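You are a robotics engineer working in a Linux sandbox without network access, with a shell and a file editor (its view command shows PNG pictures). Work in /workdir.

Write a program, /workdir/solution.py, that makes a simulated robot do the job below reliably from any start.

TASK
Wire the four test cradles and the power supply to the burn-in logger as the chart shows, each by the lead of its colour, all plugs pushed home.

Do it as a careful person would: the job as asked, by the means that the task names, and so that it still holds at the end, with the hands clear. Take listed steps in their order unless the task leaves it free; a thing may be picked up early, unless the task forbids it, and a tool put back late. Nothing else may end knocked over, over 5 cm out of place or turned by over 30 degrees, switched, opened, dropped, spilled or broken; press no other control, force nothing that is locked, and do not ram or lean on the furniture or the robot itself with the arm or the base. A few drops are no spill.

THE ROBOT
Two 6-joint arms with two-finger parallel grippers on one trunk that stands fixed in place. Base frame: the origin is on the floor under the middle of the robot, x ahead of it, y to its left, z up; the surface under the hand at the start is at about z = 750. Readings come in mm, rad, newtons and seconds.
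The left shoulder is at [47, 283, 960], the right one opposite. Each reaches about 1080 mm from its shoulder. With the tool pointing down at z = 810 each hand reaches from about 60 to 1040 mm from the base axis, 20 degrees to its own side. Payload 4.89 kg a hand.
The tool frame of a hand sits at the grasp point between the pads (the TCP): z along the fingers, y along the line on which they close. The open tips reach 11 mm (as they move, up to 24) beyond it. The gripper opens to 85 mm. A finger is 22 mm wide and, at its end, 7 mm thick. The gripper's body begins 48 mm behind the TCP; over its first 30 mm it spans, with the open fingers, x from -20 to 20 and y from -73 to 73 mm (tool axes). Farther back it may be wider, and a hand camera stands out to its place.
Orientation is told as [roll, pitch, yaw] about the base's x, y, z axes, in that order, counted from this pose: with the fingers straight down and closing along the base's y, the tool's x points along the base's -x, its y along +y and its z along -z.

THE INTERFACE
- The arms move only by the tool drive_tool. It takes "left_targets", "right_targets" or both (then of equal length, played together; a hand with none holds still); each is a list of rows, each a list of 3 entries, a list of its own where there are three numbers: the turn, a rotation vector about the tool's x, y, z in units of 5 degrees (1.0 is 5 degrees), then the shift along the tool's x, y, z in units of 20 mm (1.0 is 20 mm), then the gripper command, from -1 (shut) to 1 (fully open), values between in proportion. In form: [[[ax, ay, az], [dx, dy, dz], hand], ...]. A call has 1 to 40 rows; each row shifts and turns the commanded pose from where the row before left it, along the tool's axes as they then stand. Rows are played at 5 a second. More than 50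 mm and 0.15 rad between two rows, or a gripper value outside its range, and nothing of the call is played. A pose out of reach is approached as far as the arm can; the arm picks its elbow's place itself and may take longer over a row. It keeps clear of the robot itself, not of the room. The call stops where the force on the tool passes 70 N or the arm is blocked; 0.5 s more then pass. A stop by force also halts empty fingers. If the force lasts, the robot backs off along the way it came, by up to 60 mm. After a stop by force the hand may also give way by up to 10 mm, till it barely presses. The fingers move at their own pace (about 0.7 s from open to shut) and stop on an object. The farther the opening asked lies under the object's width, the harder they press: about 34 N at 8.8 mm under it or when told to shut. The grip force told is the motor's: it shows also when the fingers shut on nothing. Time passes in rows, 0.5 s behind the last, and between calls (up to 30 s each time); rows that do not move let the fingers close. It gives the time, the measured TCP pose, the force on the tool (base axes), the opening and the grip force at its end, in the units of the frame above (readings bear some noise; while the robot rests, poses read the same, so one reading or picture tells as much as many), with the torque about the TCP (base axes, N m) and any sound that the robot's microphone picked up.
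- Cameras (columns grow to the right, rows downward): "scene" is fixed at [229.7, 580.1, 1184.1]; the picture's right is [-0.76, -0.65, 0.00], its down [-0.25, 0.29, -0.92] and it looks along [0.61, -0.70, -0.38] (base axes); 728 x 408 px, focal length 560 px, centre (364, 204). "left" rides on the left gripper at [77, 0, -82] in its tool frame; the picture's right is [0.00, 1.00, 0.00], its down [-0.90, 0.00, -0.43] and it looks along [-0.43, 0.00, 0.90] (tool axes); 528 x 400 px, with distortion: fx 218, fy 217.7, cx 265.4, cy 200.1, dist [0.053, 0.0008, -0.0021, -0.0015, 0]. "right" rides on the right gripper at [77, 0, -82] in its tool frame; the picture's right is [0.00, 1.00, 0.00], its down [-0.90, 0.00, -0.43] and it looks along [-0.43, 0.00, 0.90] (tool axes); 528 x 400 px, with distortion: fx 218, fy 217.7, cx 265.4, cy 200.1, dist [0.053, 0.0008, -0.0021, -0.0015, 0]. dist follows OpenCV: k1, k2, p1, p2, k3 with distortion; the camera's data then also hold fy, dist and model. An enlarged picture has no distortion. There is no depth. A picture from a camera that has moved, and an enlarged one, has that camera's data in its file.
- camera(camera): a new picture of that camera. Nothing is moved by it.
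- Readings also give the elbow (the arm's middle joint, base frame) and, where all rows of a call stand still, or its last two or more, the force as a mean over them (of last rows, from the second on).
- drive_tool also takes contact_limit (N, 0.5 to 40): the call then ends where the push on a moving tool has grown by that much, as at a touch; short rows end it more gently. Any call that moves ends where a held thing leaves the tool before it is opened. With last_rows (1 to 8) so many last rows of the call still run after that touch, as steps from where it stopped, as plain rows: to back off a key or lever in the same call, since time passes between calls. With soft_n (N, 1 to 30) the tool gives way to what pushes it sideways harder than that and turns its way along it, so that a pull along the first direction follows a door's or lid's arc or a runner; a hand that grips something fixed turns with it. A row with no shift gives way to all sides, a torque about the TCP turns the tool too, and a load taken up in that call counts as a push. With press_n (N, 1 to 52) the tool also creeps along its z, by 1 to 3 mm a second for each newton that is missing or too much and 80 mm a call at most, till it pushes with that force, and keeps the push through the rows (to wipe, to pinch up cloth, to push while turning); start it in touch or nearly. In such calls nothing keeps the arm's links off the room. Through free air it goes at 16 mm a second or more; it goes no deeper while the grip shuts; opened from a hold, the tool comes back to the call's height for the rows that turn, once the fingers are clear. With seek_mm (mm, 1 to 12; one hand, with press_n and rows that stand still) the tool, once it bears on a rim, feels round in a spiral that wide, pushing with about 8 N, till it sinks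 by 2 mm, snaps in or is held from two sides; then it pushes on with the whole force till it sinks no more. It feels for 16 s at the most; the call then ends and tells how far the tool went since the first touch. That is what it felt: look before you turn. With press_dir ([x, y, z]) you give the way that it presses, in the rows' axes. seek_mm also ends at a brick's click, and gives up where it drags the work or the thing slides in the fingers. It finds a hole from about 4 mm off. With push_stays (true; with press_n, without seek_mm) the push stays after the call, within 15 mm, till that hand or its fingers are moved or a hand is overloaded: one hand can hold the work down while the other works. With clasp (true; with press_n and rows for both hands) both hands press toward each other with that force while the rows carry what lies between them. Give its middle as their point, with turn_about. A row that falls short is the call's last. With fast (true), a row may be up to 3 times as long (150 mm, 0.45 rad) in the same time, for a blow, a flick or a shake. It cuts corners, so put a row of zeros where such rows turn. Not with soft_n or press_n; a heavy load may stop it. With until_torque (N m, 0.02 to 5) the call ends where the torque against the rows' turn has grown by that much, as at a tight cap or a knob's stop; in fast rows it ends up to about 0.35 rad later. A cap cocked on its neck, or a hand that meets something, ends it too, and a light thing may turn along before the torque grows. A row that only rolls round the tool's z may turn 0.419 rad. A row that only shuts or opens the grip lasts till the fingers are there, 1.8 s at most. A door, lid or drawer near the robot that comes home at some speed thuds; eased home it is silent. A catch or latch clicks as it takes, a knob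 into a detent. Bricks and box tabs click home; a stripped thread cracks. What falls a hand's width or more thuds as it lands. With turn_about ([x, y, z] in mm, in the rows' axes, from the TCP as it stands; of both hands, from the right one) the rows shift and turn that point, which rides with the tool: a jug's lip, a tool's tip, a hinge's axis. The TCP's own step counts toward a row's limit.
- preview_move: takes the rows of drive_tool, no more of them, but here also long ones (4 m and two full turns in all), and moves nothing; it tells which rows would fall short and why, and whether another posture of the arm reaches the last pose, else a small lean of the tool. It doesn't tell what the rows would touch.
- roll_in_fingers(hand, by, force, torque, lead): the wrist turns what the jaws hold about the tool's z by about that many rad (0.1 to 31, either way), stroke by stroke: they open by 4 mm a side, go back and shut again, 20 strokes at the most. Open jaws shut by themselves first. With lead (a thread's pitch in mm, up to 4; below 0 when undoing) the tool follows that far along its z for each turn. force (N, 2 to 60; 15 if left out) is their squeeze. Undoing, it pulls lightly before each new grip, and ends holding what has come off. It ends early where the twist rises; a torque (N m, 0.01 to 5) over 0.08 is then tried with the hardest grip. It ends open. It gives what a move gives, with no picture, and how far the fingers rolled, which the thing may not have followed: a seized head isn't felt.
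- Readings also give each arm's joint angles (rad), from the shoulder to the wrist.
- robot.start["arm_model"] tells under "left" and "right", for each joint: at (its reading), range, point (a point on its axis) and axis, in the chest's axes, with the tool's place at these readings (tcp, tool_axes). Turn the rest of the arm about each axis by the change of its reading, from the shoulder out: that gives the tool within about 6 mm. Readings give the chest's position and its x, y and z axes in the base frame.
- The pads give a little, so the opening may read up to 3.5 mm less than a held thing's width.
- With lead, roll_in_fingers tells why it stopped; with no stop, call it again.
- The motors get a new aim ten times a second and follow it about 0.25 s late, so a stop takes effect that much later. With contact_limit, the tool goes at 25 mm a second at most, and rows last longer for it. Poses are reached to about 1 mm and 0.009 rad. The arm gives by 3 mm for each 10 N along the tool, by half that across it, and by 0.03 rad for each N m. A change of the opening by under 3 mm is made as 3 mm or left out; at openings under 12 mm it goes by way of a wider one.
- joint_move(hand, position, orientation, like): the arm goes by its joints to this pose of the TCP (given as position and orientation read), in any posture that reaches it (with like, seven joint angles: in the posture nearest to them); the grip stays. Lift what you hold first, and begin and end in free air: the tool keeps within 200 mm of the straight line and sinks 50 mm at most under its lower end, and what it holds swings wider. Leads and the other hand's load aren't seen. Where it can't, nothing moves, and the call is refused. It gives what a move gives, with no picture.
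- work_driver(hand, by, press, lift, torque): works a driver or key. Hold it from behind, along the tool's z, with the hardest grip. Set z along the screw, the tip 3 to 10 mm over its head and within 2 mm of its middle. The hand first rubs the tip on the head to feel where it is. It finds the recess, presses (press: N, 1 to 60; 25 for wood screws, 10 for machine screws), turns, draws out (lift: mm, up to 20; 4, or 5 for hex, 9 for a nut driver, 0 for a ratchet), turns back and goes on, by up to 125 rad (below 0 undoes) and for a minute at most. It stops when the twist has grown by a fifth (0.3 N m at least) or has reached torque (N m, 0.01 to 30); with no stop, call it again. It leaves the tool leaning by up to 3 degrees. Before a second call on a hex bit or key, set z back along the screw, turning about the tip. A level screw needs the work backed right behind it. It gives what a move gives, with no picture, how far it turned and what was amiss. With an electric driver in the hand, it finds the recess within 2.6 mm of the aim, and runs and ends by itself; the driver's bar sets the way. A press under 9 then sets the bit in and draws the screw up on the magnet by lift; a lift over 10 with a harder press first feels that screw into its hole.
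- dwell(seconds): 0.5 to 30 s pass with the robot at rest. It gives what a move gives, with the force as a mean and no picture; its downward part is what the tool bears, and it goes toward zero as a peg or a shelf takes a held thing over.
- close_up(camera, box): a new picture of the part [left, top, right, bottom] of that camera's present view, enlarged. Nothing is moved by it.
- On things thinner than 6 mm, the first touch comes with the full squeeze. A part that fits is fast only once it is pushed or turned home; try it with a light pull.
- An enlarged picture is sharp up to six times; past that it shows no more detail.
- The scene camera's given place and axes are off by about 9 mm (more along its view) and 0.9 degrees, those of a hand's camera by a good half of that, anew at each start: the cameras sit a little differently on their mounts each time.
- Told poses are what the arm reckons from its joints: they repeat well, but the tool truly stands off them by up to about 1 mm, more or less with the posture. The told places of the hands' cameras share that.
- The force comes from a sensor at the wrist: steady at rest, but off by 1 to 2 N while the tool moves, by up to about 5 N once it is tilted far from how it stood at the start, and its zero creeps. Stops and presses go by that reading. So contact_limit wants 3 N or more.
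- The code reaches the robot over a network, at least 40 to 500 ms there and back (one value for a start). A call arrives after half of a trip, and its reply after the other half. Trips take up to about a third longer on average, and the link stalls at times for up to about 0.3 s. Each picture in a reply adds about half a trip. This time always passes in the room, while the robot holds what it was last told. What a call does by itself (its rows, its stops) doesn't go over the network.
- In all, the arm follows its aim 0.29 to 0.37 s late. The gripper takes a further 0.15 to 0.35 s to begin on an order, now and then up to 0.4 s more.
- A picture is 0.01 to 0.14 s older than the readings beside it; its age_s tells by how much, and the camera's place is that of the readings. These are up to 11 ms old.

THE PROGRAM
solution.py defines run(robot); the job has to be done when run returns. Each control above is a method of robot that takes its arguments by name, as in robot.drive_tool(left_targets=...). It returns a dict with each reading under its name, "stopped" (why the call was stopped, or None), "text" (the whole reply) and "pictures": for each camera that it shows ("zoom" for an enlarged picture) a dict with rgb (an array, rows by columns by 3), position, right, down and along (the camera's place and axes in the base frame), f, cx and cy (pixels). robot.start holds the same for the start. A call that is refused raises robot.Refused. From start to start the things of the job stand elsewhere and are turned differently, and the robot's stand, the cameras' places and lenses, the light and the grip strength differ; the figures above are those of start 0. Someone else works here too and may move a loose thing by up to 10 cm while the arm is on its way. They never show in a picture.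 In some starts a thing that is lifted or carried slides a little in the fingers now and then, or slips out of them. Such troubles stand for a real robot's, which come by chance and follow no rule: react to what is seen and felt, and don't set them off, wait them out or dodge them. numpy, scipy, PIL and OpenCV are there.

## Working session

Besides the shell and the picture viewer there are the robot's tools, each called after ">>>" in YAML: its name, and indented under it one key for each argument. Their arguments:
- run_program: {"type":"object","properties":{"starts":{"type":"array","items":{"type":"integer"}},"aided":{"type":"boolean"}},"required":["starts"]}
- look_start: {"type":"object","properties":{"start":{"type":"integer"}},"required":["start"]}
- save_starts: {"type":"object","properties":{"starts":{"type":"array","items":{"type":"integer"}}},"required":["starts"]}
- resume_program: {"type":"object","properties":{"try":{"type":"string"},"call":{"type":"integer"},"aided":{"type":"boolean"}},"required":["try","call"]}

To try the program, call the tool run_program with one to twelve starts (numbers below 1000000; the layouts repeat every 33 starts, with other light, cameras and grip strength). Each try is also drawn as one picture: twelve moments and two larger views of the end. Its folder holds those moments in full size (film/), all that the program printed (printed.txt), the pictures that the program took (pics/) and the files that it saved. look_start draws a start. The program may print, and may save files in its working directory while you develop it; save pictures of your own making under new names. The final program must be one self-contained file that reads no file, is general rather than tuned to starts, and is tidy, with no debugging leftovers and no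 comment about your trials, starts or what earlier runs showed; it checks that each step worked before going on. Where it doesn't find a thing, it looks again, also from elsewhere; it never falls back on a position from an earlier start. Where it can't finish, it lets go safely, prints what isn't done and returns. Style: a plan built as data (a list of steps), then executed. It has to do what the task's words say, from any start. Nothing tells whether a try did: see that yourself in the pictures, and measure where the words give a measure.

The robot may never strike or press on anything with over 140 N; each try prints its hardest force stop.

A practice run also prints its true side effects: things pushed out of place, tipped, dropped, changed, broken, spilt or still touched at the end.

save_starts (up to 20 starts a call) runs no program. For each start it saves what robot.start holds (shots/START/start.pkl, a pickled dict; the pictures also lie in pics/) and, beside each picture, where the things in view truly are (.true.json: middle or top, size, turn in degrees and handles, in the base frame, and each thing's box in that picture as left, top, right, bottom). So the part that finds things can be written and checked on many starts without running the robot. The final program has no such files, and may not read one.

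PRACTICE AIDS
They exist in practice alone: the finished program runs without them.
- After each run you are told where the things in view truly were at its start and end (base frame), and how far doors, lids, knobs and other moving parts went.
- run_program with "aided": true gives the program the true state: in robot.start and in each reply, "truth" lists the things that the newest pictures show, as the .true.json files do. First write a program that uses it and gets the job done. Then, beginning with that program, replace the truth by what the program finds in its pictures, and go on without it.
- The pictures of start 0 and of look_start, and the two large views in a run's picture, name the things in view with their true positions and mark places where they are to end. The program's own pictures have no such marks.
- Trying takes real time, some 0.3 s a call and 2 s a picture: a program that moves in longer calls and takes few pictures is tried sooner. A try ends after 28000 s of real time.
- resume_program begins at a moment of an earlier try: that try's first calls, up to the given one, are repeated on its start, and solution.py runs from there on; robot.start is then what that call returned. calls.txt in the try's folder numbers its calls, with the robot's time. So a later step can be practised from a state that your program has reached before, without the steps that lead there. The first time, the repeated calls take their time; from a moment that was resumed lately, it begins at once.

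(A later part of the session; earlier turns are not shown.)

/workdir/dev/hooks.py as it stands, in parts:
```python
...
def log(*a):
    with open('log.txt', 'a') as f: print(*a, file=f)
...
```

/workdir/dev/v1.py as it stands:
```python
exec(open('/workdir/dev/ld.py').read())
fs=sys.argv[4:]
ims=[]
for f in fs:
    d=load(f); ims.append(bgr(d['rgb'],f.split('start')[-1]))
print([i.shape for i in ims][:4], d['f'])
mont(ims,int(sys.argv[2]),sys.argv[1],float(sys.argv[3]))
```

```bash
cd /workdir; cat > lg.sh <<'E'
#!/bin/sh
# brief log
grep -E "^(===|!!!|> (do|grip|close|pushed|spot|hold|inspect)|END|Trace)|heard|seek|pop" $1/log.txt | sed -E 's/^  (#[0-9]+) [0-9.]+ ([lr]) .*(seek_mm.: [0-9]).*/  \1 SEEK \3/; s/^  (#[0-9]+) .*(heard[^]]*).*/  \1 \2/' | cut -c1-${2:-130}
E
chmod +x lg.sh; grep -E "^> (sockets|wiring)" runs/012_start33/log.txt; ./lg.sh runs/012_start33 | grep -v "> hold"; python dev/v1.py v/a.png 3 0.8 runs/012_start105/p*read_wiring*.pk runs/012_start33/p*read_wiring*.pk
```

```text
> sockets rl[854.5 309.6 790.6] nl[854.5 209.6 790.6] nl[854.5 105.  790.6] rr[854.7   5.3 791.5]l[854.5   4.8 790.6] wr[854.7 -38.9 791.5]l[854.5 -39.3 790.6] wr[854.7 -78.2 791.5]l[854.5 -78.4 790.6] wr[ 854.7 -117.2  791.5]l[ 854.5 -116.4  790.6] wr[ 854.7 -156.3  791.5] nr[ 854.7 -255.7  791.5] nr[ 854.7 -360.7  791.5]
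> wiring {'black': [0, 3], 'red': [1, 5], 'blue': [2, 4], 'yellow': [8, 7], 'white': [9, 6]}
=== #27 t=27 real=25 step black round y=5
> grip (0.2s) right shift w11 open20.0 [ 815.6 -144.3  776.9] [ 10.   0. -88.] cost 11.0
> close r-black(821,-157,-88|0.88)
> grip (0.2s) right shift w11 open20.0 [ 815.9 -143.   776.9] [ 10.   0. -88.] cost 11.0
> spot (0.1s) [ 793. -267.  777.] [ 10.   0. -88.]
> do False
=== #42 t=61 real=72 step black round y=5
> grip (0.2s) right FIRM w11 open20.0 [ 796.4 -261.4  776.3] [  0. -15. -88.] cost 0.7
> close r-black(798,-282,-87|0.90)
> grip (0.1s) right FIRM w11 open20.0 [ 797.1 -261.7  776.3] [  0. -15. -87.] cost 0.7
  #54 heard: snap'
> pushed True front at [0.  0.2 0.1]
> do True
=== #61 t=105 real=146 step red wide y=-78
> grip (0.2s) right FIRM w17 open26.0 [ 781.4 -204.5  776.3] [  0. -15. -89.] cost 0.0
> close w-red(782,-225,-90|0.92)
> grip (0.2s) right FIRM w17 open26.0 [ 781.9 -204.4  776.3] [  0. -15. -90.] cost 0.0
  #74 heard: snap'
> pushed True front at [0.2 0.4 0.6]
> do True
=== #81 t=144 real=209 step blue narrow y=105
> grip (0.2s) left FIRM w13 open22.0 [733.8 217.2 776.3] [  0. -15.  88.] cost 0.0
> close n-blue(736,237,88|0.90)
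> grip (0.2s) left FIRM w13 open22.0 [735.3 216.7 776.3] [  0. -15.  88.] cost 0.0
  #92 heard: snap'
> pushed True front at [-0.3 -0.5  1.1]
> do True
=== #99 t=178 real=266 step blue wide y=-39
> grip (0.1s) right FIRM w17 open26.0 [ 725.2 -204.9  776.3] [  0. -15. -92.] cost 0.0
> close w-blue(725,-224,-92|0.94)
> grip (0.1s) right FIRM w17 open26.0 [ 725.3 -204.2  776.3] [  0. -15. -92.] cost 0.0
  #111 heard: snap'
> pushed True front at [-1.5  0.2  0.5]
> do True
=== #118 t=215 real=328 step yellow wide y=-156
> grip (0.2s) left shift w17 open26.0 [708.6  68.3 778.8] [ 0.  0. 85.] cost 10.5
> close w-yellow(712,83,86|0.93)
> grip (0.2s) left shift w17 open26.0 [710.8  66.8 779.9] [ 0. -6. 86.] cost 10.8
> spot (0.1s) [683.  52. 780.] [ 0. -6. 86.]
> do False
=== #133 t=244 real=381 step yellow wide y=-156
> grip (0.1s) right FIRM w17 open26.0 [681.7  49.  776.3] [  0. -15.  90.] cost 0.0
> close w-yellow(683,71,90|0.93)
> grip (0.1s) right FIRM w17 open26.0 [683.4  51.  776.3] [  0. -15.  90.] cost 0.0
  #144 heard: snap'
> pushed True front at [-1.7  0.4  1. ]
> do True
=== #152 t=288 real=448 step black round y=310
> grip (0.2s) left shift w11 open20.0 [798.1 189.1 776.3] [  0. -15. -59.] cost 9.0
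> close r-black(794,196,120|0.55)
> grip (0.2s) left shift w11 open20.0 [799.2 189.6 776.3] [  0. -15. -61.] cost 9.0
> spot (0.1s) [796. 283. 776.] [  0. -15. -61.]
!!! do: the fingers closed on 8.8 mm
=== #164 t=309 real=466 step yellow narrow y=-256
> grip (0.1s) right FIRM w13 open22.0 [ 679.7 -380.5  776.3] [  0. -15. -74.] cost 2.5
> close n-yellow(687,-400,-74|0.91)
> grip (0.1s) right FIRM w13 open22.0 [ 681.1 -380.3  776.3] [  0. -15. -74.] cost 0.0
  #174 heard: snap'
> pushed True front at [0.2 0.5 0.4]
> do True
=== #181 t=340 real=515 step red narrow y=210
> grip (0.1s) left FIRM w13 open22.0 [780.2 219.5 776.3] [  0. -15.  84.] cost 0.0
> close n-red(784,240,84|0.88)
> grip (0.1s) left FIRM w13 open22.0 [781.5 219.7 776.3] [  0. -15.  84.] cost 0.0
  #191 heard: snap'
> pushed True front at [-0.2 -0.1  0.5]
> do True
=== #198 t=370 real=563 step black round y=310
> grip (0.2s) left shift w11 open17.5 [794.3 180.1 777.2] [-13.   0. 120.] cost 13.1
> close r-black(794,194,122|0.56)
> grip (0.3s) left shift w11 open20.0 [802.1 173.5 776.9] [ 10.   0. -58.] cost 13.5
> spot (0.1s) [756. 220. 777.] [ 10.   0. -58.]
!!! do: the fingers closed on 9.2 mm
=== #210 t=388 real=578 step black round y=310
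> grip (0.2s) left shift w11 open20.0 [793.1 178.3 778. ] [-16.   0. 122.] cost 12.7
> close r-black(792,194,124|0.55)
> grip (0.2s) left shift w11 open20.0 [794.3 178.6 777.5] [ 13.   0. -56.] cost 12.6
> spot (0.1s) [750. 225. 778.] [ 13.   0. -56.]
!!! do: the fingers closed on 9.2 mm
=== #222 t=405 real=595 step white narrow y=-361
> grip (0.1s) right FIRM w13 open22.0 [ 636.9 -255.8  776.6] [  0. -22. -88.] cost 2.1
> close n-white(636,-281,-88|0.98)
> grip (0.1s) right FIRM w13 open22.0 [ 635.6 -261.2  776.3] [  0. -15. -88.] cost 0.0
  #232 heard: snap'
> pushed True front at [-0.9  0.5  0.3]
> do True
=== #239 t=438 real=643 step white wide y=-117
> grip (0.1s) right FIRM w17 open26.0 [650.7  -8.9 776.6] [  0. -22. 104.] cost 3.6
> close w-white(647,17,102|0.97)
> grip (0.1s) right FIRM w17 open26.0 [651.1  -2.6 776.3] [  0. -15. 102.] cost 0.0
  #250 heard: snap'
> pushed True front at [0.5 0.6 0.3]
> do True
=== #257 t=477 real=699 step black round y=310
> grip (0.2s) left shift w11 open20.0 [793.5 179.9 777.5] [-13.   0. 124.] cost 11.6
> close r-black(790,192,128|0.54)
> grip (0.2s) left shift w11 open20.0 [793.1 176.8 778. ] [ 16.   0. -51.] cost 12.7
> spot (0.1s) [750. 225. 778.] [ 16.   0. -51.]
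!!! do: the fingers closed on 9.2 mm
=== #269 t=496 real=718 step black round y=310
> grip (0.3s) left shift w11 open17.5 [791.9 177.8 778.1] [-19.   0. 128.] cost 13.8
> close r-black(789,192,130|0.55)
> grip (0.3s) left shift w11 open17.5 [795.6 179.3 779.8] [  5.   0. -50.] cost 14.1
> spot (0.1s) [753. 227. 780.] [  5.   0. -50.]
!!! do: the fingers closed on 9.2 mm
=== #281 t=513 real=734 step black round y=310
> grip (0.2s) left shift w11 open17.5 [795.1 176.3 775.8] [  6.   0. -48.] cost 12.9
> close r-black(786,190,135|0.54)
> grip (0.2s) left shift w11 open20.0 [793.2 176.9 775.9] [  6.   0. -45.] cost 11.2
> spot (0.1s) [753. 226. 776.] [  6.   0. -45.]
!!! do: the fingers closed on 8.8 mm
END t=? real=752
[(399, 528, 3), (399, 528, 3), (399, 528, 3), (399, 528, 3)] 494.3
```

View /workdir/v/a.png

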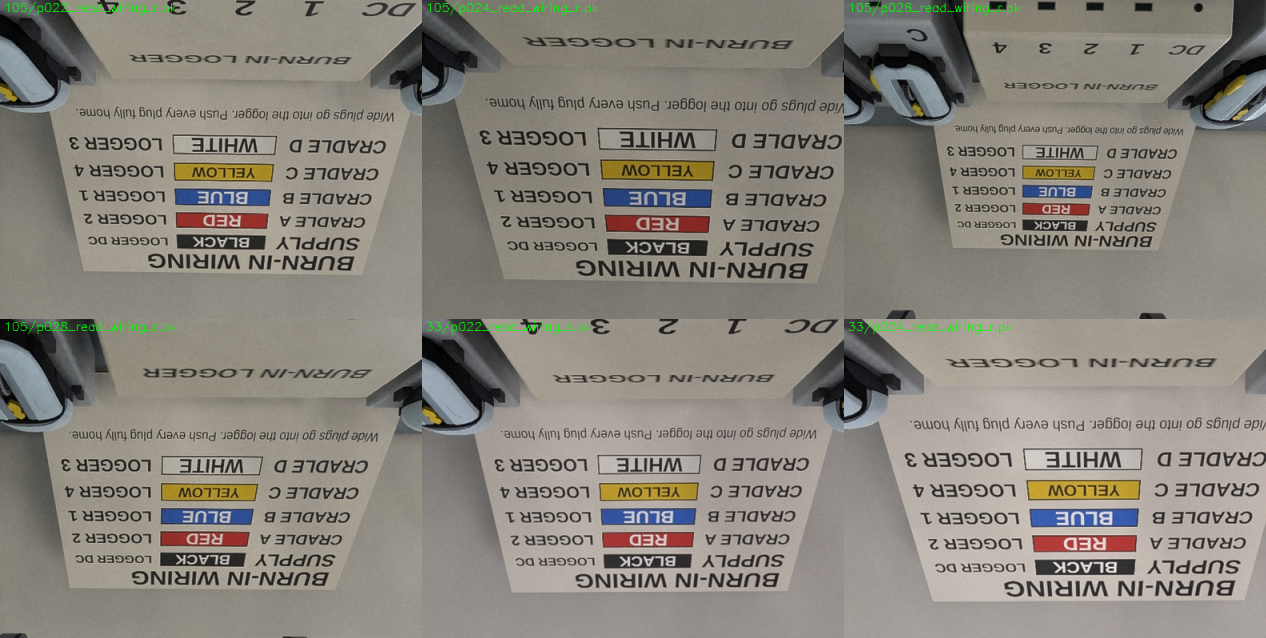

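```bash
cd /workdir; wc -l src/*.py dev/hooks.py; cat src/10_core.py src/20_calib.py
```

```text
  263 src/10_core.py
  105 src/20_calib.py
  194 src/30_bench.py
  166 src/40_row.py
   71 src/50_grips.py
   19 src/60_held.py
  374 src/70_job.py
   83 dev/hooks.py
 1275 total
"""Wire the four test cradles and the power supply to the burn-in logger.

The hand cameras are first calibrated against the fingers they ride with. They then find the
sockets, read the chart and map the leads, and from that a list of steps is built. Each step takes
one plug, measures how it sits in the fingers and pushes it into its socket until it snaps home. A
plug that cannot be taken or carried as it lies is first moved to a free spot.

Lengths are in mm and angles in degrees; places are in the base frame unless a name says otherwise.
"""
import functools
import itertools
import math
from collections import Counter, defaultdict, namedtuple

import cv2
import numpy as np
from scipy.ndimage import distance_transform_edt, gaussian_filter, map_coordinates
from scipy.optimize import least_squares, linear_sum_assignment
from scipy.spatial.transform import Rotation

BENCH_Z = 750.0
SIDES = {"left": 1, "right": -1}


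class Trouble(Exception):
    """A step that did not work out."""


# ---------------------------------------------------------------------------------------- geometry

TOOL_DOWN = np.diag([-1.0, 1.0, -1.0])
UP = np.array([0.0, 0.0, 1.0])


def turn(roll=0.0, pitch=0.0, yaw=0.0):
    return Rotation.from_euler("xyz", [roll, pitch, yaw], degrees=True).as_matrix()


def heading(yaw):
    return np.array([math.cos(math.radians(yaw)), math.sin(math.radians(yaw))])


def bearing(vector):
    return math.degrees(math.atan2(vector[1], vector[0]))


def wrap(angle):
    return (angle + 180.0) % 360.0 - 180.0


def grid(xs, ys):
    """All pairs of xs and ys, as rows."""
    return np.stack(np.meshgrid(xs, ys, indexing="ij"), -1).reshape(-1, 2)


class Pose:
    """A place of the tool, with its roll, pitch and yaw counted from fingers straight down."""

    def __init__(self, at, roll=0.0, pitch=0.0, yaw=0.0):
        self.at = np.array(at, float)
        self.angles = np.array([roll, pitch, yaw], float)
        self.axes = turn(roll, pitch, yaw) @ TOOL_DOWN

    @classmethod
    def putting(cls, tool_point, at, roll=0.0, pitch=0.0, yaw=0.0):
        """The pose that brings a point of the tool frame to a place."""
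        return cls(at - turn(roll, pitch, yaw) @ TOOL_DOWN @ tool_point, roll, pitch, yaw)

    def shifted(self, by):
        return Pose(self.at + by, *self.angles)

    def world(self, tool_points):
        return self.at + np.asarray(tool_points) @ self.axes.T


class Shot:
    """An undistorted picture with the place and axes (right, down, along) of its camera."""

    def __init__(self, picture, eye, axes):
        self.rgb = np.asarray(picture["rgb"], np.float32)
        self.f = picture["f"]
        self.centre = np.array([picture["cx"], picture["cy"]])
        self.eye, self.axes = eye, axes

    def project(self, points):
        seen = (points - self.eye) @ self.axes
        return self.f * seen[..., :2] / np.maximum(seen[..., 2:], 1.0) + self.centre

    def ray(self, pixel):
        return self.axes @ np.append((pixel - self.centre) / self.f, 1.0)

    def shows(self, pixels):
        return ((pixels >= 1) & (pixels <= np.array(self.rgb.shape[1::-1]) - 2)).all(-1)

    def clear_of_fingers(self, points):
        seen = (points - self.eye) @ self.axes
        return seen[..., 1] < 0.13 * seen[..., 2]

    def rectified(self, points, smooth=False):
        """The colours at a 2-D array of points, and which of them lie in the picture."""
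        pixels = self.project(points).astype(np.float32)
        rgb = self.rgb
        if smooth:
            rgb = cv2.GaussianBlur(rgb, (0, 0), 0.3 * self.f / (self.eye[2] - BENCH_Z))
        return cv2.remap(rgb, pixels, None, cv2.INTER_LINEAR, borderMode=cv2.BORDER_REPLICATE), self.shows(pixels)


# ------------------------------------------------------------------------------------------- robot

CAMERA_EYE = np.array([77.0, 0.0, -82.3])
CAMERA_AXES = np.array([[0.0, 1.0, 0.0], [-0.90283, 0.0, -0.43], [-0.43, 0.0, 0.90283]]).T
FULL_GAP = 85.0


def finger_length(gap):
    """How far the finger tips stand beyond the TCP."""
    return math.sqrt(56.9 ** 2 - (gap / 2 - 5.87) ** 2) - 32.6


class Hand:
    """One arm with its gripper and camera."""

    def __init__(self, rig, name):
        self.rig, self.name, self.side = rig, name, SIDES[name]
        self.aim = self.pose
        self.asked_gap = FULL_GAP
        self.eye, self.eye_axes = CAMERA_EYE, CAMERA_AXES
        self.lens = rig.robot.start["pictures"][name]
        model = rig.robot.start["arm_model"][name]
        joints = np.array(model["point"]) + rig.reading["chest position"]
        hinge = np.array(model["axis"][1])
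        tool = np.array(model["tcp"]) + rig.reading["chest position"]
        self.shoulder = joints[0]
        self.sideways = hinge @ (tool - joints[0])
        self.length = sum(np.linalg.norm(np.cross(joints[k] - joints[j], hinge))
                          for j, k in ((1, 3), (3, 4)))
        self.wrist_link = abs((joints[6] - joints[5]) @ model["axis"][5])
        self.wrist_back = abs((tool - joints[5]) @ model["axis"][6])

    @property
    def pose(self):
        reading = self.rig.reading
        return Pose(reading[self.name + "_position"], *np.degrees(reading[self.name + "_orientation"]))

    @property
    def gap(self):
        return self.rig.reading[self.name + "_finger_gap"]

    @property
    def force(self):
        return np.array(self.rig.reading[self.name + "_wrist_force"])

    def spare_reach(self, pose):
        """By how much the arm could stretch beyond this pose; negative if it cannot take it."""
        wrist = pose.at - self.wrist_back * pose.axes[:, 2] - self.shoulder
        swing = bearing(wrist) - math.degrees(math.asin(self.sideways / math.hypot(*wrist[:2])))
        if abs(pose.angles[2] - swing) > 165:
            return -100.0
        hinge = np.append(heading(swing + 90), 0.0)
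        link = np.cross(pose.axes[:, 2], hinge)
        forearm_end = wrist - self.sideways * hinge - self.wrist_link * link / np.linalg.norm(link)
        return self.length - np.linalg.norm(forearm_end)

    def wrist_yaw(self, at, yaw):
        """That turn of a heading which lies within the wrist's range at this place."""
        swing = bearing(at[:2] - self.shoulder[:2]) + self.side * 9
        return swing + wrap(yaw - swing)

    def rows(self, way, step):
        """The rows that lead from the present aim through the poses of the way."""
        rows, at = [], self.aim
        for goal in way:
            start = at
            count = max(1, math.ceil(np.linalg.norm(goal.at - start.at) / step),
                        math.ceil(np.linalg.norm(goal.angles - start.angles) / 7.5))
            for share in np.arange(1, count + 1) / count:
                then = Pose(start.at + share * (goal.at - start.at),
                            *(start.angles + share * (goal.angles - start.angles)))
                spin = Rotation.from_matrix(at.axes.T @ then.axes).as_rotvec(degrees=True)
                rows.append([(spin / 5).tolist(), (at.axes.T @ (then.at - at.at) / 20).tolist(),
                             self.grip_command()])
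                at = then
        return rows

    def grip_command(self):
        return float(2 * self.asked_gap / FULL_GAP - 1)

    def still(self, count):
        return [[[0.0] * 3, [0.0] * 3, self.grip_command()] for _ in range(count)]

    def move(self, *way, step=45.0, **options):
        """Go through the poses; tells whether the move ran to its end."""
        return self.rig.move({self: way}, step, **options)

    def grip(self, gap):
        self.asked_gap = gap
        self.rig.drive({self: self.still(2)})

    def picture(self, box):
        """An enlarged picture of a box of the camera's view."""
        height, width = self.lens["rgb"].shape[:2]
        box = np.clip(np.round(box), 0, [width, height, width, height]).astype(int).tolist()
        return self.rig.call("close_up", camera=self.name, box=box)["pictures"]["zoom"]

    def shot(self, box):
        picture, pose = self.picture(box), self.pose
        return Shot(picture, pose.world(self.eye), pose.axes @ self.eye_axes)

    def look(self, points):
        """A shot that frames these points."""
        pose = self.pose
        seen = (np.asarray(points) - pose.world(self.eye)) @ pose.axes @ self.eye_axes
        seen = seen[:, :2] / seen[:, 2:]
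        seen *= 1 + self.lens["dist"][0] * (seen ** 2).sum(1, keepdims=True)
        pixels = self.lens["f"] * seen + [self.lens["cx"], self.lens["cy"]]
        return self.shot(np.concatenate([pixels.min(0), pixels.max(0)]))


class Rig:
    """The robot, its newest readings and the sounds that it has heard."""

    def __init__(self, robot):
        self.robot = robot
        self.reading = dict(robot.start)
        self.sounds = []
        self.hands = [Hand(self, name) for name in SIDES]

    def other(self, hand):
        return self.hands[hand is self.hands[0]]

    def call(self, control, **arguments):
        reply = getattr(self.robot, control)(**arguments)
        self.reading.update(reply)
        self.sounds += [line for line in reply["text"].splitlines() if line.startswith("heard")]
        return reply

    def drive(self, rows, **options):
        """Play rows for one hand or both; tells whether all of them were played."""
        count = max(map(len, rows.values()))
        rows = {hand: own + hand.still(count - len(own)) for hand, own in rows.items()}
        for first in range(0, count, 40):
            part = {hand.name + "_targets": own[first:first + 40] for hand, own in rows.items()}
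            if self.call("drive_tool", **part, **options)["stopped"]:
                for hand in rows:
                    hand.aim = hand.pose
                return False
        return True

    def move(self, ways, step=45.0, **options):
        """Lead each hand through its poses. The aim is kept in step with what the arm reads."""
        if not self.drive({hand: hand.rows(way, step) for hand, way in ways.items()}, **options):
            return False
        arrived = True
        for hand, way in ways.items():
            goal, pose = way[-1], hand.pose
            if np.linalg.norm(pose.at - goal.at) > 4:
                hand.aim, arrived = pose, False
            else:
                hand.aim = Pose(goal.at + 0.4 * (pose.at - goal.at),
                                *(goal.angles + 0.4 * wrap(pose.angles - goal.angles)))
        return arrived


# ------------------------------------------------------------------------------- camera calibration

# Edges of a finger pad: both ends as (x, y beyond the inner face, z behind the tip), the way out of
# the pad's face, and whether the picture grows brighter (1), darker (-1) or either (0) that way.
PAD_EDGES = [
    ((11.0, 1.47, 5.0), (11.0, 1.47, 34.0), (0, -1, 0), -1),
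    ((11.0, 6.53, 12.0), (11.0, 6.53, 28.0), (0, 1, 0), -1),
    ((11.0, 2.5, 37.19), (11.0, 5.5, 37.19), (0, 0, -1), -1),
    ((11.0, 1.0, 3.15), (11.0, 5.5, 3.15), (0, 0, 1), 0),
    ((5.0, -0.15, 0.0), (-5.0, -0.15, 0.0), (0, 0, 1), 1),
    ((-10.65, -0.15, 6.0), (-10.65, -0.15, 33.0), (-1, 0, 0), 1),
]


class PadOutline:
    """Points along the edges of both pads, to be matched with one picture of them."""

    def __init__(self, picture, gap):
        self.shot = Shot(picture, CAMERA_EYE, CAMERA_AXES)
        self.grey = gaussian_filter(self.shot.rgb.mean(2), 1.0)
        rows = []
        for side, (first, last, out, sign) in itertools.product((1, -1), PAD_EDGES):
            mirror = np.array([1, side, 1])
            ends = (np.array([first, last]) * [1, 1, -1] + [0, gap / 2, finger_length(gap)]) * mirror
            rows += [(*point, *(ends[1] - ends[0]) / 20, *out * mirror, sign)
                     for point in np.linspace(*ends, 12)]
        self.points, self.along, self.out, self.sign = np.split(np.array(rows), [3, 6, 9], 1)

    def pixels(self, mount, points):
        self.shot.eye, self.shot.axes = mounted(mount)
        return self.shot.project(points)

    def normals(self, mount):
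        at = self.pixels(mount, self.points)
        normal = (self.pixels(mount, self.points + self.along) - at)[:, ::-1] * [1, -1]
        normal /= np.linalg.norm(normal, axis=1, keepdims=True)
        outward = self.pixels(mount, self.points + self.out) - at
        return at, normal * np.sign((normal * outward).sum(1, keepdims=True))

    def contrast(self, shifts):
        """How well the outline lies on edges of the picture for each shift of the camera."""
        _, normal = self.normals(np.zeros(6))
        light = np.log(self.grey + 10)
        slope = np.dstack([gaussian_filter(light, 2.0, order=order) for order in ((0, 1), (1, 0))])
        at = self.pixels(np.zeros(6), self.points - shifts[:, None]).astype(np.float32)
        rise = (cv2.remap(slope, at, None, cv2.INTER_LINEAR) * normal).sum(2)
        sign = self.sign.ravel()
        return np.clip(np.where(sign == 0, abs(rise), rise * sign), -0.05, 0.06).sum(1)

    def match(self, mount, reach):
        """Find the edge next to each point; gives the distances to them as a function of the mount."""
        at, normal = self.normals(mount)
        offsets = np.arange(-reach - 1, reach + 1.01, 0.5)
        line = at[:, None] + normal[:, None] * offsets[:, None]
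        profile = map_coordinates(self.grey, [line[..., 1], line[..., 0]], order=1, mode="nearest")
        rise = profile[:, 2:] - profile[:, :-2]
        rise = np.where(self.sign == 0, abs(rise), rise * self.sign)
        best = 1 + rise[:, 1:-1].argmax(1)
        before, peak, after = (rise[np.arange(len(at)), best + k] for k in (-1, 0, 1))
        fine = np.clip(0.5 * (before - after) / np.minimum(before - 2 * peak + after, -1e-6), -1, 1)
        edge = at + normal * (offsets[best + 1] + 0.5 * fine)[:, None]
        found = (peak > 2.5) & self.shot.shows(at)
        return lambda trial: ((self.pixels(trial, self.points) - edge) * normal).sum(1)[found]


def mounted(mount):
    """The camera's place and axes in the tool frame for a shift (mm) and a turn (degrees)."""
    return CAMERA_EYE + mount[:3], CAMERA_AXES @ Rotation.from_rotvec(mount[3:], degrees=True).as_matrix()


def fit_mount(outlines):
    """The camera's mount that fits the pads best, and the share of their points that it explains."""
    across = np.arange(-11.0, 11.1)
    shifts = np.array(list(itertools.product(across, across, np.arange(-24.0, 24.1, 2.0)))) @ CAMERA_AXES.T
    mount = np.append(shifts[sum(outline.contrast(shifts) for outline in outlines).argmax()], np.zeros(3))
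    for reach in (7, 4, 2.5):
        matches = [outline.match(mount, reach) for outline in outlines]
        fit = least_squares(lambda trial: np.concatenate([match(trial) for match in matches]),
                            mount, loss="cauchy", f_scale=0.5, max_nfev=15)
        mount = fit.x
    return mount, (abs(fit.fun) < 0.7).sum() / sum(len(outline.points) for outline in outlines)


def calibrate_cameras(rig):
    """Find how each camera sits on its hand, with the fingers held against a plain background."""
    waiting = list(rig.hands)
    for x, y, pitch in ((450, 350, 22), (430, 420, 32), (520, 300, 5), (480, 450, 15)):
        outlines = {hand: [] for hand in waiting}
        for gap, box in ((FULL_GAP, (75, 170, 455, 400)), (45.0, (135, 185, 395, 380))):
            for hand in waiting:
                hand.asked_gap = gap
            rig.move({hand: [Pose([x, hand.side * y, 1020], pitch=pitch)] for hand in waiting})
            rig.drive({hand: hand.still(4) for hand in waiting})
            for hand in waiting:
                outlines[hand].append(PadOutline(hand.picture(box), hand.gap))
        for hand, views in outlines.items():
            mount, share = fit_mount(views)
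            if share > 0.6 and np.linalg.norm(mount[3:]) < 2.5:
                hand.eye, hand.eye_axes = mounted(mount)
                waiting.remove(hand)
        if not waiting:
            return
    raise Trouble("the hand cameras could not be calibrated")
```

```bash
cd /workdir; cat src/30_bench.py src/40_row.py
```

```text
# ------------------------------------------------------------------------------ plugs and the bench

# Width and length of a plug's body, then length, width and height of its shell.
Kind = namedtuple("Kind", "name width length shell shell_width shell_height")
WIDE = Kind("wide", 17.0, 26.0, 9.0, 12.0, 4.5)
NARROW = Kind("narrow", 13.0, 25.0, 7.0, 8.3, 2.5)
ROUND = Kind("round", 11.0, 26.0, 10.0, 5.5, 5.5)
KINDS = (WIDE, NARROW, ROUND)
PLUG_HEIGHT = 9.0
RELIEF = 10.0
CORD = 4.0
CORD_LENGTH = 400.0

# A loose plug: at is the middle of its body's front face, yaw the way that its shell points.
Plug = namedtuple("Plug", "colour kind at yaw fit")

# Logarithms of the ratios of red, green and blue between a coloured lead and the bench.
TINTS = {"red": (0.75, -0.31, -0.43), "yellow": (0.56, 0.31, -0.88), "blue": (-0.46, -0.02, 0.48)}
COLOURS = (*TINTS, "white", "black")


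def ramp(value, low, high):
    return np.clip((value - low) / (high - low), 0.0, 1.0)


def placed(points, at, yaw):
    """Points given as (ahead, to the left) of a place and heading, in the base frame."""
    return np.asarray(at)[..., :2] + np.asarray(points) @ np.array([heading(yaw), heading(yaw + 90)])


def disc(diameter):
    return cv2.getStructuringElement(cv2.MORPH_ELLIPSE, (diameter, diameter))


def bluishness(rgb):
    return np.log((rgb[..., 2] + 1) / (rgb[..., 0] + 1))


def bare_bench(rgb, seen):
    """The picture as it would look without the leads."""
    cast = bluishness(rgb)
    coloured = (abs(cast - np.median(cast[seen])) > 0.5).astype(np.uint8)
    plain = seen & (cv2.dilate(coloured, disc(5)) == 0)
    nearest = distance_transform_edt(~plain, return_distances=False, return_indices=True)
    mirrored = np.clip(2 * nearest - np.indices(seen.shape), 0, np.reshape(seen.shape, (2, 1, 1)) - 1)
    source = np.where(plain[tuple(mirrored)], mirrored, nearest)
    return cv2.medianBlur(rgb[tuple(source)].astype(np.uint8), 51).astype(np.float32)


def colour_likeness(rgb, background, close):
    """How much each pixel looks like the lead of each colour, from 0 to 1."""
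    ratio = np.log(rgb + 8) - np.log(background + 8)
    light = ratio.mean(2)
    tint = ratio - light[..., None]
    strength = np.linalg.norm(tint, axis=2) + 1e-6
    likeness = {}
    for colour, wanted in TINTS.items():
        size = np.linalg.norm(wanted)
        share = tint @ wanted / size
        likeness[colour] = ramp(share / size, 0.15, 0.8) * ramp(share / strength, 0.8, 0.9)
    plain = 1 - cv2.dilate(ramp(strength, 0.2, 0.35), disc(3))
    # Shadows keep the bench's bluish cast, which black and white plastic do not have.
    neutral = gaussian_filter((bluishness(background) - bluishness(rgb)) * (plain > 0.8), 0.6)
    likeness["white"] = plain * ramp(light, 0.1, 0.36) * ramp(neutral, -0.02, 0.06)
    black = ramp(neutral, 0.025, 0.08)
    if not close:
        taken = cv2.dilate(((plain < 0.5) | (likeness["white"] > 0.5)).astype(np.uint8), disc(3))
        streak = cv2.morphologyEx(np.where(taken, -1.0, light), cv2.MORPH_BLACKHAT, disc(11))
        black = np.maximum(ramp(neutral - 0.08 * light, 0.02, 0.08), ramp(streak, 0.2, 0.35))
    likeness["black"] = plain * ramp(-light, 0.08, 0.36) * black
    likeness["blend"] = ramp(strength, 0.2, 0.45) * (1 - np.maximum.reduce(list(likeness.values())))
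    return likeness


class Bench:
    """A map of the bench in front of the boxes, seen from above, with cells of one millimetre."""

    def __init__(self, face, middle):
        self.face = face
        self.corner = np.round([face - 300, middle - 560])
        self.cells = self.corner + np.indices((299, 1120)).transpose(1, 2, 0)
        shape = self.cells.shape[:2]
        self.likeness = {colour: np.zeros(shape, np.float32) for colour in (*COLOURS, "blend")}
        self.slant = np.full((*shape, 2), np.inf)
        self.top = np.zeros(shape, bool)

    def sample(self, layer, points):
        index = np.asarray(points - self.corner, np.float32)
        rows = index.reshape(-1, index.shape[-2], 2)[..., ::-1]
        values = cv2.remap(np.asarray(layer, np.float32), np.ascontiguousarray(rows), None, cv2.INTER_LINEAR)
        return values.reshape(index.shape[:-1])

    def add(self, shot, close=False):
        """Enter a shot where it looks down more steeply than the earlier ones, or everywhere."""
        points = np.dstack([self.cells, np.full(self.top.shape, BENCH_Z + PLUG_HEIGHT / 2)])
        rgb, seen = shot.rectified(points, smooth=True)
        seen &= shot.clear_of_fingers(points)
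        if not seen.any():
            return
        part = tuple(slice(index.min(), index.max() + 1) for index in np.nonzero(seen))
        rgb, seen = rgb[part], seen[part]
        background = bare_bench(rgb, seen)
        slant = (self.cells[part] - shot.eye[:2]) / (shot.eye[2] - BENCH_Z)
        use = seen & (close | (np.linalg.norm(slant, axis=2) < np.linalg.norm(self.slant[part], axis=2)))
        cast = bluishness(background)
        top = cast > np.percentile(cast[seen], 70) - 0.2
        self.slant[part][use], self.top[part][use] = slant[use], top[use]
        for colour, likeness in colour_likeness(rgb, background, close).items():
            self.likeness[colour][part][use] = likeness[use]

    def others(self, colour):
        return np.maximum.reduce([layer for name, layer in self.likeness.items() if name != colour])

    def fit_plug(self, colour, kind, middle, width):
        """The plug of this kind that best explains the map round a place."""
        own, others = self.likeness[colour], self.others(colour)
        slant = self.slant[tuple(np.round(middle - self.corner).astype(int))]
        best = (-np.inf, middle, 0.0)
        for shifts, turns in ((np.arange(-8, 8.1, 2), np.arange(0, 360, 10)),
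                              (np.arange(-2, 2.1, 0.5), np.arange(-8, 8.1, 2)),
                              (np.arange(-0.6, 0.7, 0.2), np.arange(-2, 2.1, 0.5))):
            places = best[1] + grid(shifts, shifts)
            for yaw in best[2] + turns:
                half_length = kind.length / 2 + 3 * abs(slant @ heading(yaw))
                half_width = width / 2 + 3 * abs(slant @ heading(yaw + 90))
                inside, outside, tail = (placed(points, places[:, None], yaw)
                                         for points in plug_template(half_length, half_width, colour != "white"))
                fit = ((self.sample(own, inside) + 0.4 * self.sample(others, inside)).mean(1) * 0.8
                       + (self.sample(own, tail) + 0.3 * self.sample(others, tail)).mean(1) * 0.2
                       - self.sample(own, outside).mean(1) * 0.8)
                best = max(best, (fit.max(), places[fit.argmax()], yaw), key=lambda entry: entry[0])
        fit, middle, yaw = best
        return Plug(colour, kind, middle + heading(yaw) * kind.length / 2, wrap(yaw), fit)

    def blobs(self, colour):
        """The places where a lead's colour is too thick for a cord, the thickest first."""
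        inner = cv2.erode(self.top.astype(np.uint8), np.ones((1, 41)))
        thick = gaussian_filter(self.likeness[colour], 4.5) * inner
        peaks = np.argwhere((thick == cv2.dilate(thick, np.ones((25, 25)))) & (thick > 0.42))
        return [self.corner + peak for peak in sorted(peaks, key=lambda peak: -thick[tuple(peak)])[:6]]

    def find_plugs(self, colour, kinds):
        """The loose plugs of a lead, one for each of these kinds as far as they can be seen."""
        fits = [[self.fit_plug(colour, kind, middle, kind.width) for kind in kinds] for middle in self.blobs(colour)]
        if not fits:
            return []
        rows, columns = linear_sum_assignment([[-plug.fit for plug in row] for row in fits])
        return [fits[row][column] for row, column in zip(rows, columns) if fits[row][column].fit > 0.45]

    def cord_of(self, plug, length):
        """Places and headings along the cord behind a plug, as far as it can be followed."""
        own = gaussian_filter(self.likeness[plug.colour], 1.2) + 0.4 * self.others(plug.colour)
        at, yaw, trail = placed([-plug.kind.length - RELIEF, 0], plug.at, plug.yaw), plug.yaw, []
        bends = np.arange(-24, 25, 4)
        for _ in range(int(length / 5)):
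            ahead = np.array([at - np.outer(np.arange(2, 13, 2), heading(yaw + bend)) for bend in bends])
            support = self.sample(own, ahead).mean(1) - 0.002 * abs(bends)
            if support.max() < 0.3:
                break
            yaw += bends[support.argmax()]
            at = at - 5 * heading(yaw)
            trail.append((at, yaw))
        return trail

    def near(self, points, distance):
        """The cells that lie within a distance of a line through points."""
        mask = np.ones(self.top.shape, np.uint8)
        line = np.round((np.reshape(points, (-1, 2)) - self.corner)[:, ::-1]).astype(np.int32)
        cv2.polylines(mask, [np.vstack([line[:1], line])], False, 0)
        return cv2.distanceTransform(mask, cv2.DIST_L2, 5) <= distance

    def footprint(self, plug, margin):
        """The cells that a plug covers."""
        ahead, aside = np.moveaxis(placed(self.cells - plug.at, [0, 0], -plug.yaw), -1, 0)
        kind = plug.kind
        body = (ahead < margin) & (ahead > -kind.length - margin) & (abs(aside) < kind.width / 2 + margin)
        return body | ((ahead < kind.shell + margin) & (ahead > -kind.length - RELIEF)
                       & (abs(aside) < np.where(ahead > 0, kind.shell_width / 2, 3.5) + margin))


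def plug_template(half_length, half_width, shell_differs):
    """Points just inside a plug's body, just outside it and along its tail, from the body's middle."""
    def rim(margin):
        along, across = half_length + margin, half_width + margin
        shoulder = np.linspace(4.4, max(half_width - 1.5, 4.4), 3)
        parts = [grid(np.linspace(-1, 1, 9) * (half_length - 2.5), [-across, across]),
                 grid([-along], np.append(shoulder, -shoulder))]
        if margin < 0 or shell_differs:
            parts.append(grid([along], np.linspace(-1, 1, 5) * (half_width - 2)))
        return np.vstack(parts)
    return (np.vstack([rim(-0.8), rim(-2.5)]), np.vstack([rim(0.8), rim(2.5)]),
            grid(-half_length - np.arange(2, 18, 3), [-0.8, 0.8]))


# ---------------------------------------------------------------------------- sockets and the chart

SOCKET_COUNTS = {WIDE: 4, NARROW: 4, ROUND: 2}
SOCKET_PLAY = 1.4
BOX_HEIGHT = 57.0

# One socket in one shot: where it meets the boxes' front plane, and the label under it.
Sighting = namedtuple("Sighting", "hand eye at kind label")


class Socket:
    """A socket with its label and its place as each arm reckons it."""

    def __init__(self, kind, label, places):
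        self.kind, self.label, self.places = kind, label, places
        self.at = np.mean(list(places.values()), 0)

    def place(self, hand):
        return self.places.get(hand, self.at)


def ink(grey, size):
    """How much darker each pixel is than the ground round it, from 0 to 1."""
    grey = gaussian_filter(grey, 0.7)
    return 1 - grey / np.maximum(cv2.morphologyEx(grey, cv2.MORPH_CLOSE, np.ones((size, size))), 1)


def patches(mask):
    """The connected parts of a mask, each as (its mask, left, top, width, height, area)."""
    count, labels, stats, _ = cv2.connectedComponentsWithStats(mask.astype(np.uint8))
    return [(labels == k, *stats[k]) for k in range(1, count) if stats[k, 4] > 12]


def glyph(darkness):
    """A printed character, cut out and scaled so that its size and weight do not matter."""
    rows, columns = np.nonzero(darkness > 0.5 * darkness.max())
    cut = darkness[rows.min():rows.max() + 1, columns.min():columns.max() + 1]
    cut = gaussian_filter(cv2.resize(cut, (16, 20), interpolation=cv2.INTER_LINEAR), 0.8).ravel()
    return (cut - cut.mean()) / (np.linalg.norm(cut - cut.mean()) + 1e-6)


def supply_front(shot):
    """The middle of the yellow power supply's lower front edge, or None."""
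    cells = np.indices((250, 700)).transpose(1, 2, 0) * 2.0 + [600, -700]
    points = np.dstack([cells, np.full(cells.shape[:2], BENCH_Z)])
    rgb, seen = shot.rectified(points)
    yellow = seen & (bluishness(rgb) < -0.8) & (rgb[..., 1] > 0.65 * rgb[..., 0])
    yellow = cv2.morphologyEx(yellow.astype(np.uint8), cv2.MORPH_OPEN, np.ones((1, 3)))
    yellow = cv2.morphologyEx(yellow, cv2.MORPH_CLOSE, np.ones((5, 21)))
    found = patches(cv2.morphologyEx(yellow, cv2.MORPH_OPEN, np.ones((21, 21))))
    if not found:
        return None
    box = cells[max(found, key=lambda patch: patch[5])[0]]
    front = box[box[:, 0] < box[:, 0].min() + 7]
    return np.array([front[:, 0].min() - 2, front[:, 1].mean()])


def sight_sockets(hand, shot, face):
    """The sockets that a shot shows on the front plane."""
    cell = 1 / 3
    heights, sides = np.meshgrid(np.arange(BENCH_Z + BOX_HEIGHT, BENCH_Z, -cell),
                                 shot.eye[1] + np.arange(160, -160, -cell), indexing="ij")
    points = np.dstack([np.full(sides.shape, face), sides, heights])
    rgb, seen = shot.rectified(points)
    darkness = ink(rgb.max(2), 33) * (cv2.erode(seen.astype(np.uint8), np.ones((1, 31))) > 0)
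    sightings = []
    for mask, left, top, width, height, area in patches(darkness > 0.35):
        size = np.array([width, height]) * cell - SOCKET_PLAY
        kind = min(KINDS, key=lambda kind: abs(size - kind[4:]).sum())
        under = darkness[top + height + 9:top + height + 90, max(left + width // 2 - 30, 0):left + width // 2 + 30]
        if (abs(size - kind[4:]).max() < 1.8 and area > 0.7 * width * height
                and (under > 0.35).sum() * cell ** 2 > 40):
            weight = cv2.dilate(mask.astype(np.uint8), disc(5)) * ramp(darkness / darkness[mask].mean(), 0.3, 0.8)
            at = np.tensordot(weight, points, 2) / weight.sum()
            sightings.append(Sighting(hand, shot.eye, at, kind, glyph(under)))
    return sightings


def triangulate(groups):
    """The places of sockets that lie on one level line across the bench, from their sightings."""
    def misses(values):
        out = []
        for side, group in zip(values[2:], groups):
            for seen in group:
                ray = seen.at - seen.eye
                out.append(np.cross([values[0], side, values[1]] - seen.eye, ray / np.linalg.norm(ray)))
        return np.ravel(out)

    first = groups[0][0].at
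    values = least_squares(misses, [first[0], first[2], *(group[0].at[1] for group in groups)],
                           loss="soft_l1", f_scale=0.5).x
    return [np.array([values[0], side, values[1]]) for side in values[2:]]


def gather_sockets(sightings):
    """Sockets from left to right, each from the sightings that agree on it."""
    level = np.median([seen.at[2] for seen in sightings])
    groups = []
    for seen in sorted(sightings, key=lambda seen: -seen.at[1]):
        if abs(seen.at[2] - level) < 8:
            if not groups or groups[-1][-1].at[1] - seen.at[1] > 15:
                groups.append([])
            groups[-1].append(seen)
    places = [{} for _ in groups]
    for hand in {seen.hand for group in groups for seen in group}:
        own = {k: [seen for seen in group if seen.hand is hand] for k, group in enumerate(groups)}
        own = {k: group for k, group in own.items() if group}
        if any(len(group) > 1 for group in own.values()):
            for k, place in zip(own, triangulate(list(own.values()))):
                places[k][hand] = place
    return [Socket(max(KINDS, key=[seen.kind for seen in group].count),
                   np.mean([seen.label for seen in group], 0), place)
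            for group, place in zip(groups, places) if place]


def chart_lines(shot):
    """The chart's lines: the colour of each one's swatch and the characters that end its two texts."""
    rgb = shot.rgb[::-1, ::-1]
    darkness = ink(rgb.min(2), 41)
    marks = [patch[1:5] for patch in patches(darkness > 0.15)]
    boxes = np.array([mark for mark in marks if mark[3] > 8 and 3.3 < mark[2] / mark[3] < 8]).reshape(-1, 4)
    columns = [boxes[(abs(boxes[:, 0] - left) < 0.12 * width) & (abs(boxes[:, 2] - width) < 0.18 * width)]
               for left, _, width, _ in boxes]
    lines = []
    for left, top, width, height in max(columns, key=len, default=[]):
        band = darkness[top - 1:top + height + 1]
        letters = sorted((patch for patch in patches(band > 0.35)
                          if patch[4] > 0.45 * height and patch[2] > 0 and patch[2] + patch[4] < len(band)),
                         key=lambda patch: patch[1])
        before = [patch for patch in letters if patch[1] + patch[3] < left]
        after, edge = [], left + width
        for patch in letters:
            if left + width < patch[1] < edge + 1.2 * height:
                after.append(patch)
                edge = patch[1] + patch[3]
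        if before and after:
            swatch = np.median(rgb[top + 2:top + height - 2, left + 3:left + width - 3], (0, 1))
            paper = np.median(rgb[top - 4:top - 1, left:left + width], (0, 1))
            lines.append((np.log((swatch + 8) / (paper + 8)),
                          *(glyph(band * cv2.dilate(patch[0].astype(np.uint8), disc(3)))
                            for patch in (before[-1], after[-1]))))
    return lines


def read_chart(shot, sockets):
    """The two sockets that each colour of lead is to join, or None if the chart cannot be read."""
    lines = chart_lines(shot)
    if len(lines) != len(COLOURS):
        return None
    swatches, sources, inputs = (np.array(column) for column in zip(*lines))
    wanted = np.array([*TINTS.values(), (0.0, 0.0, 0.0), (-1.2, -1.2, -1.2)]) - [[0.45]] * np.array([[1], [1], [1], [0], [0]])
    colours = [COLOURS[k] for k in linear_sum_assignment(np.linalg.norm(swatches[:, None] - wanted, axis=2))[1]]
    wiring = {colour: [] for colour in colours}
    for kind, characters in ((NARROW, sources), (WIDE, inputs)):
        choice = [socket for socket in sockets if socket.kind is kind]
        match = characters @ np.array([socket.label for socket in choice]).T
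        for line, k in zip(*linear_sum_assignment(-match)):
            if match[line, k] < 0.45:
                return None
            wiring[colours[line]].append(choice[k])
    if sorted(map(len, wiring.values())) != [0, 2, 2, 2, 2]:
        return None
    supply = [socket for socket in sockets if socket.kind is ROUND]
    return {colour: ends or supply for colour, ends in wiring.items()}
```

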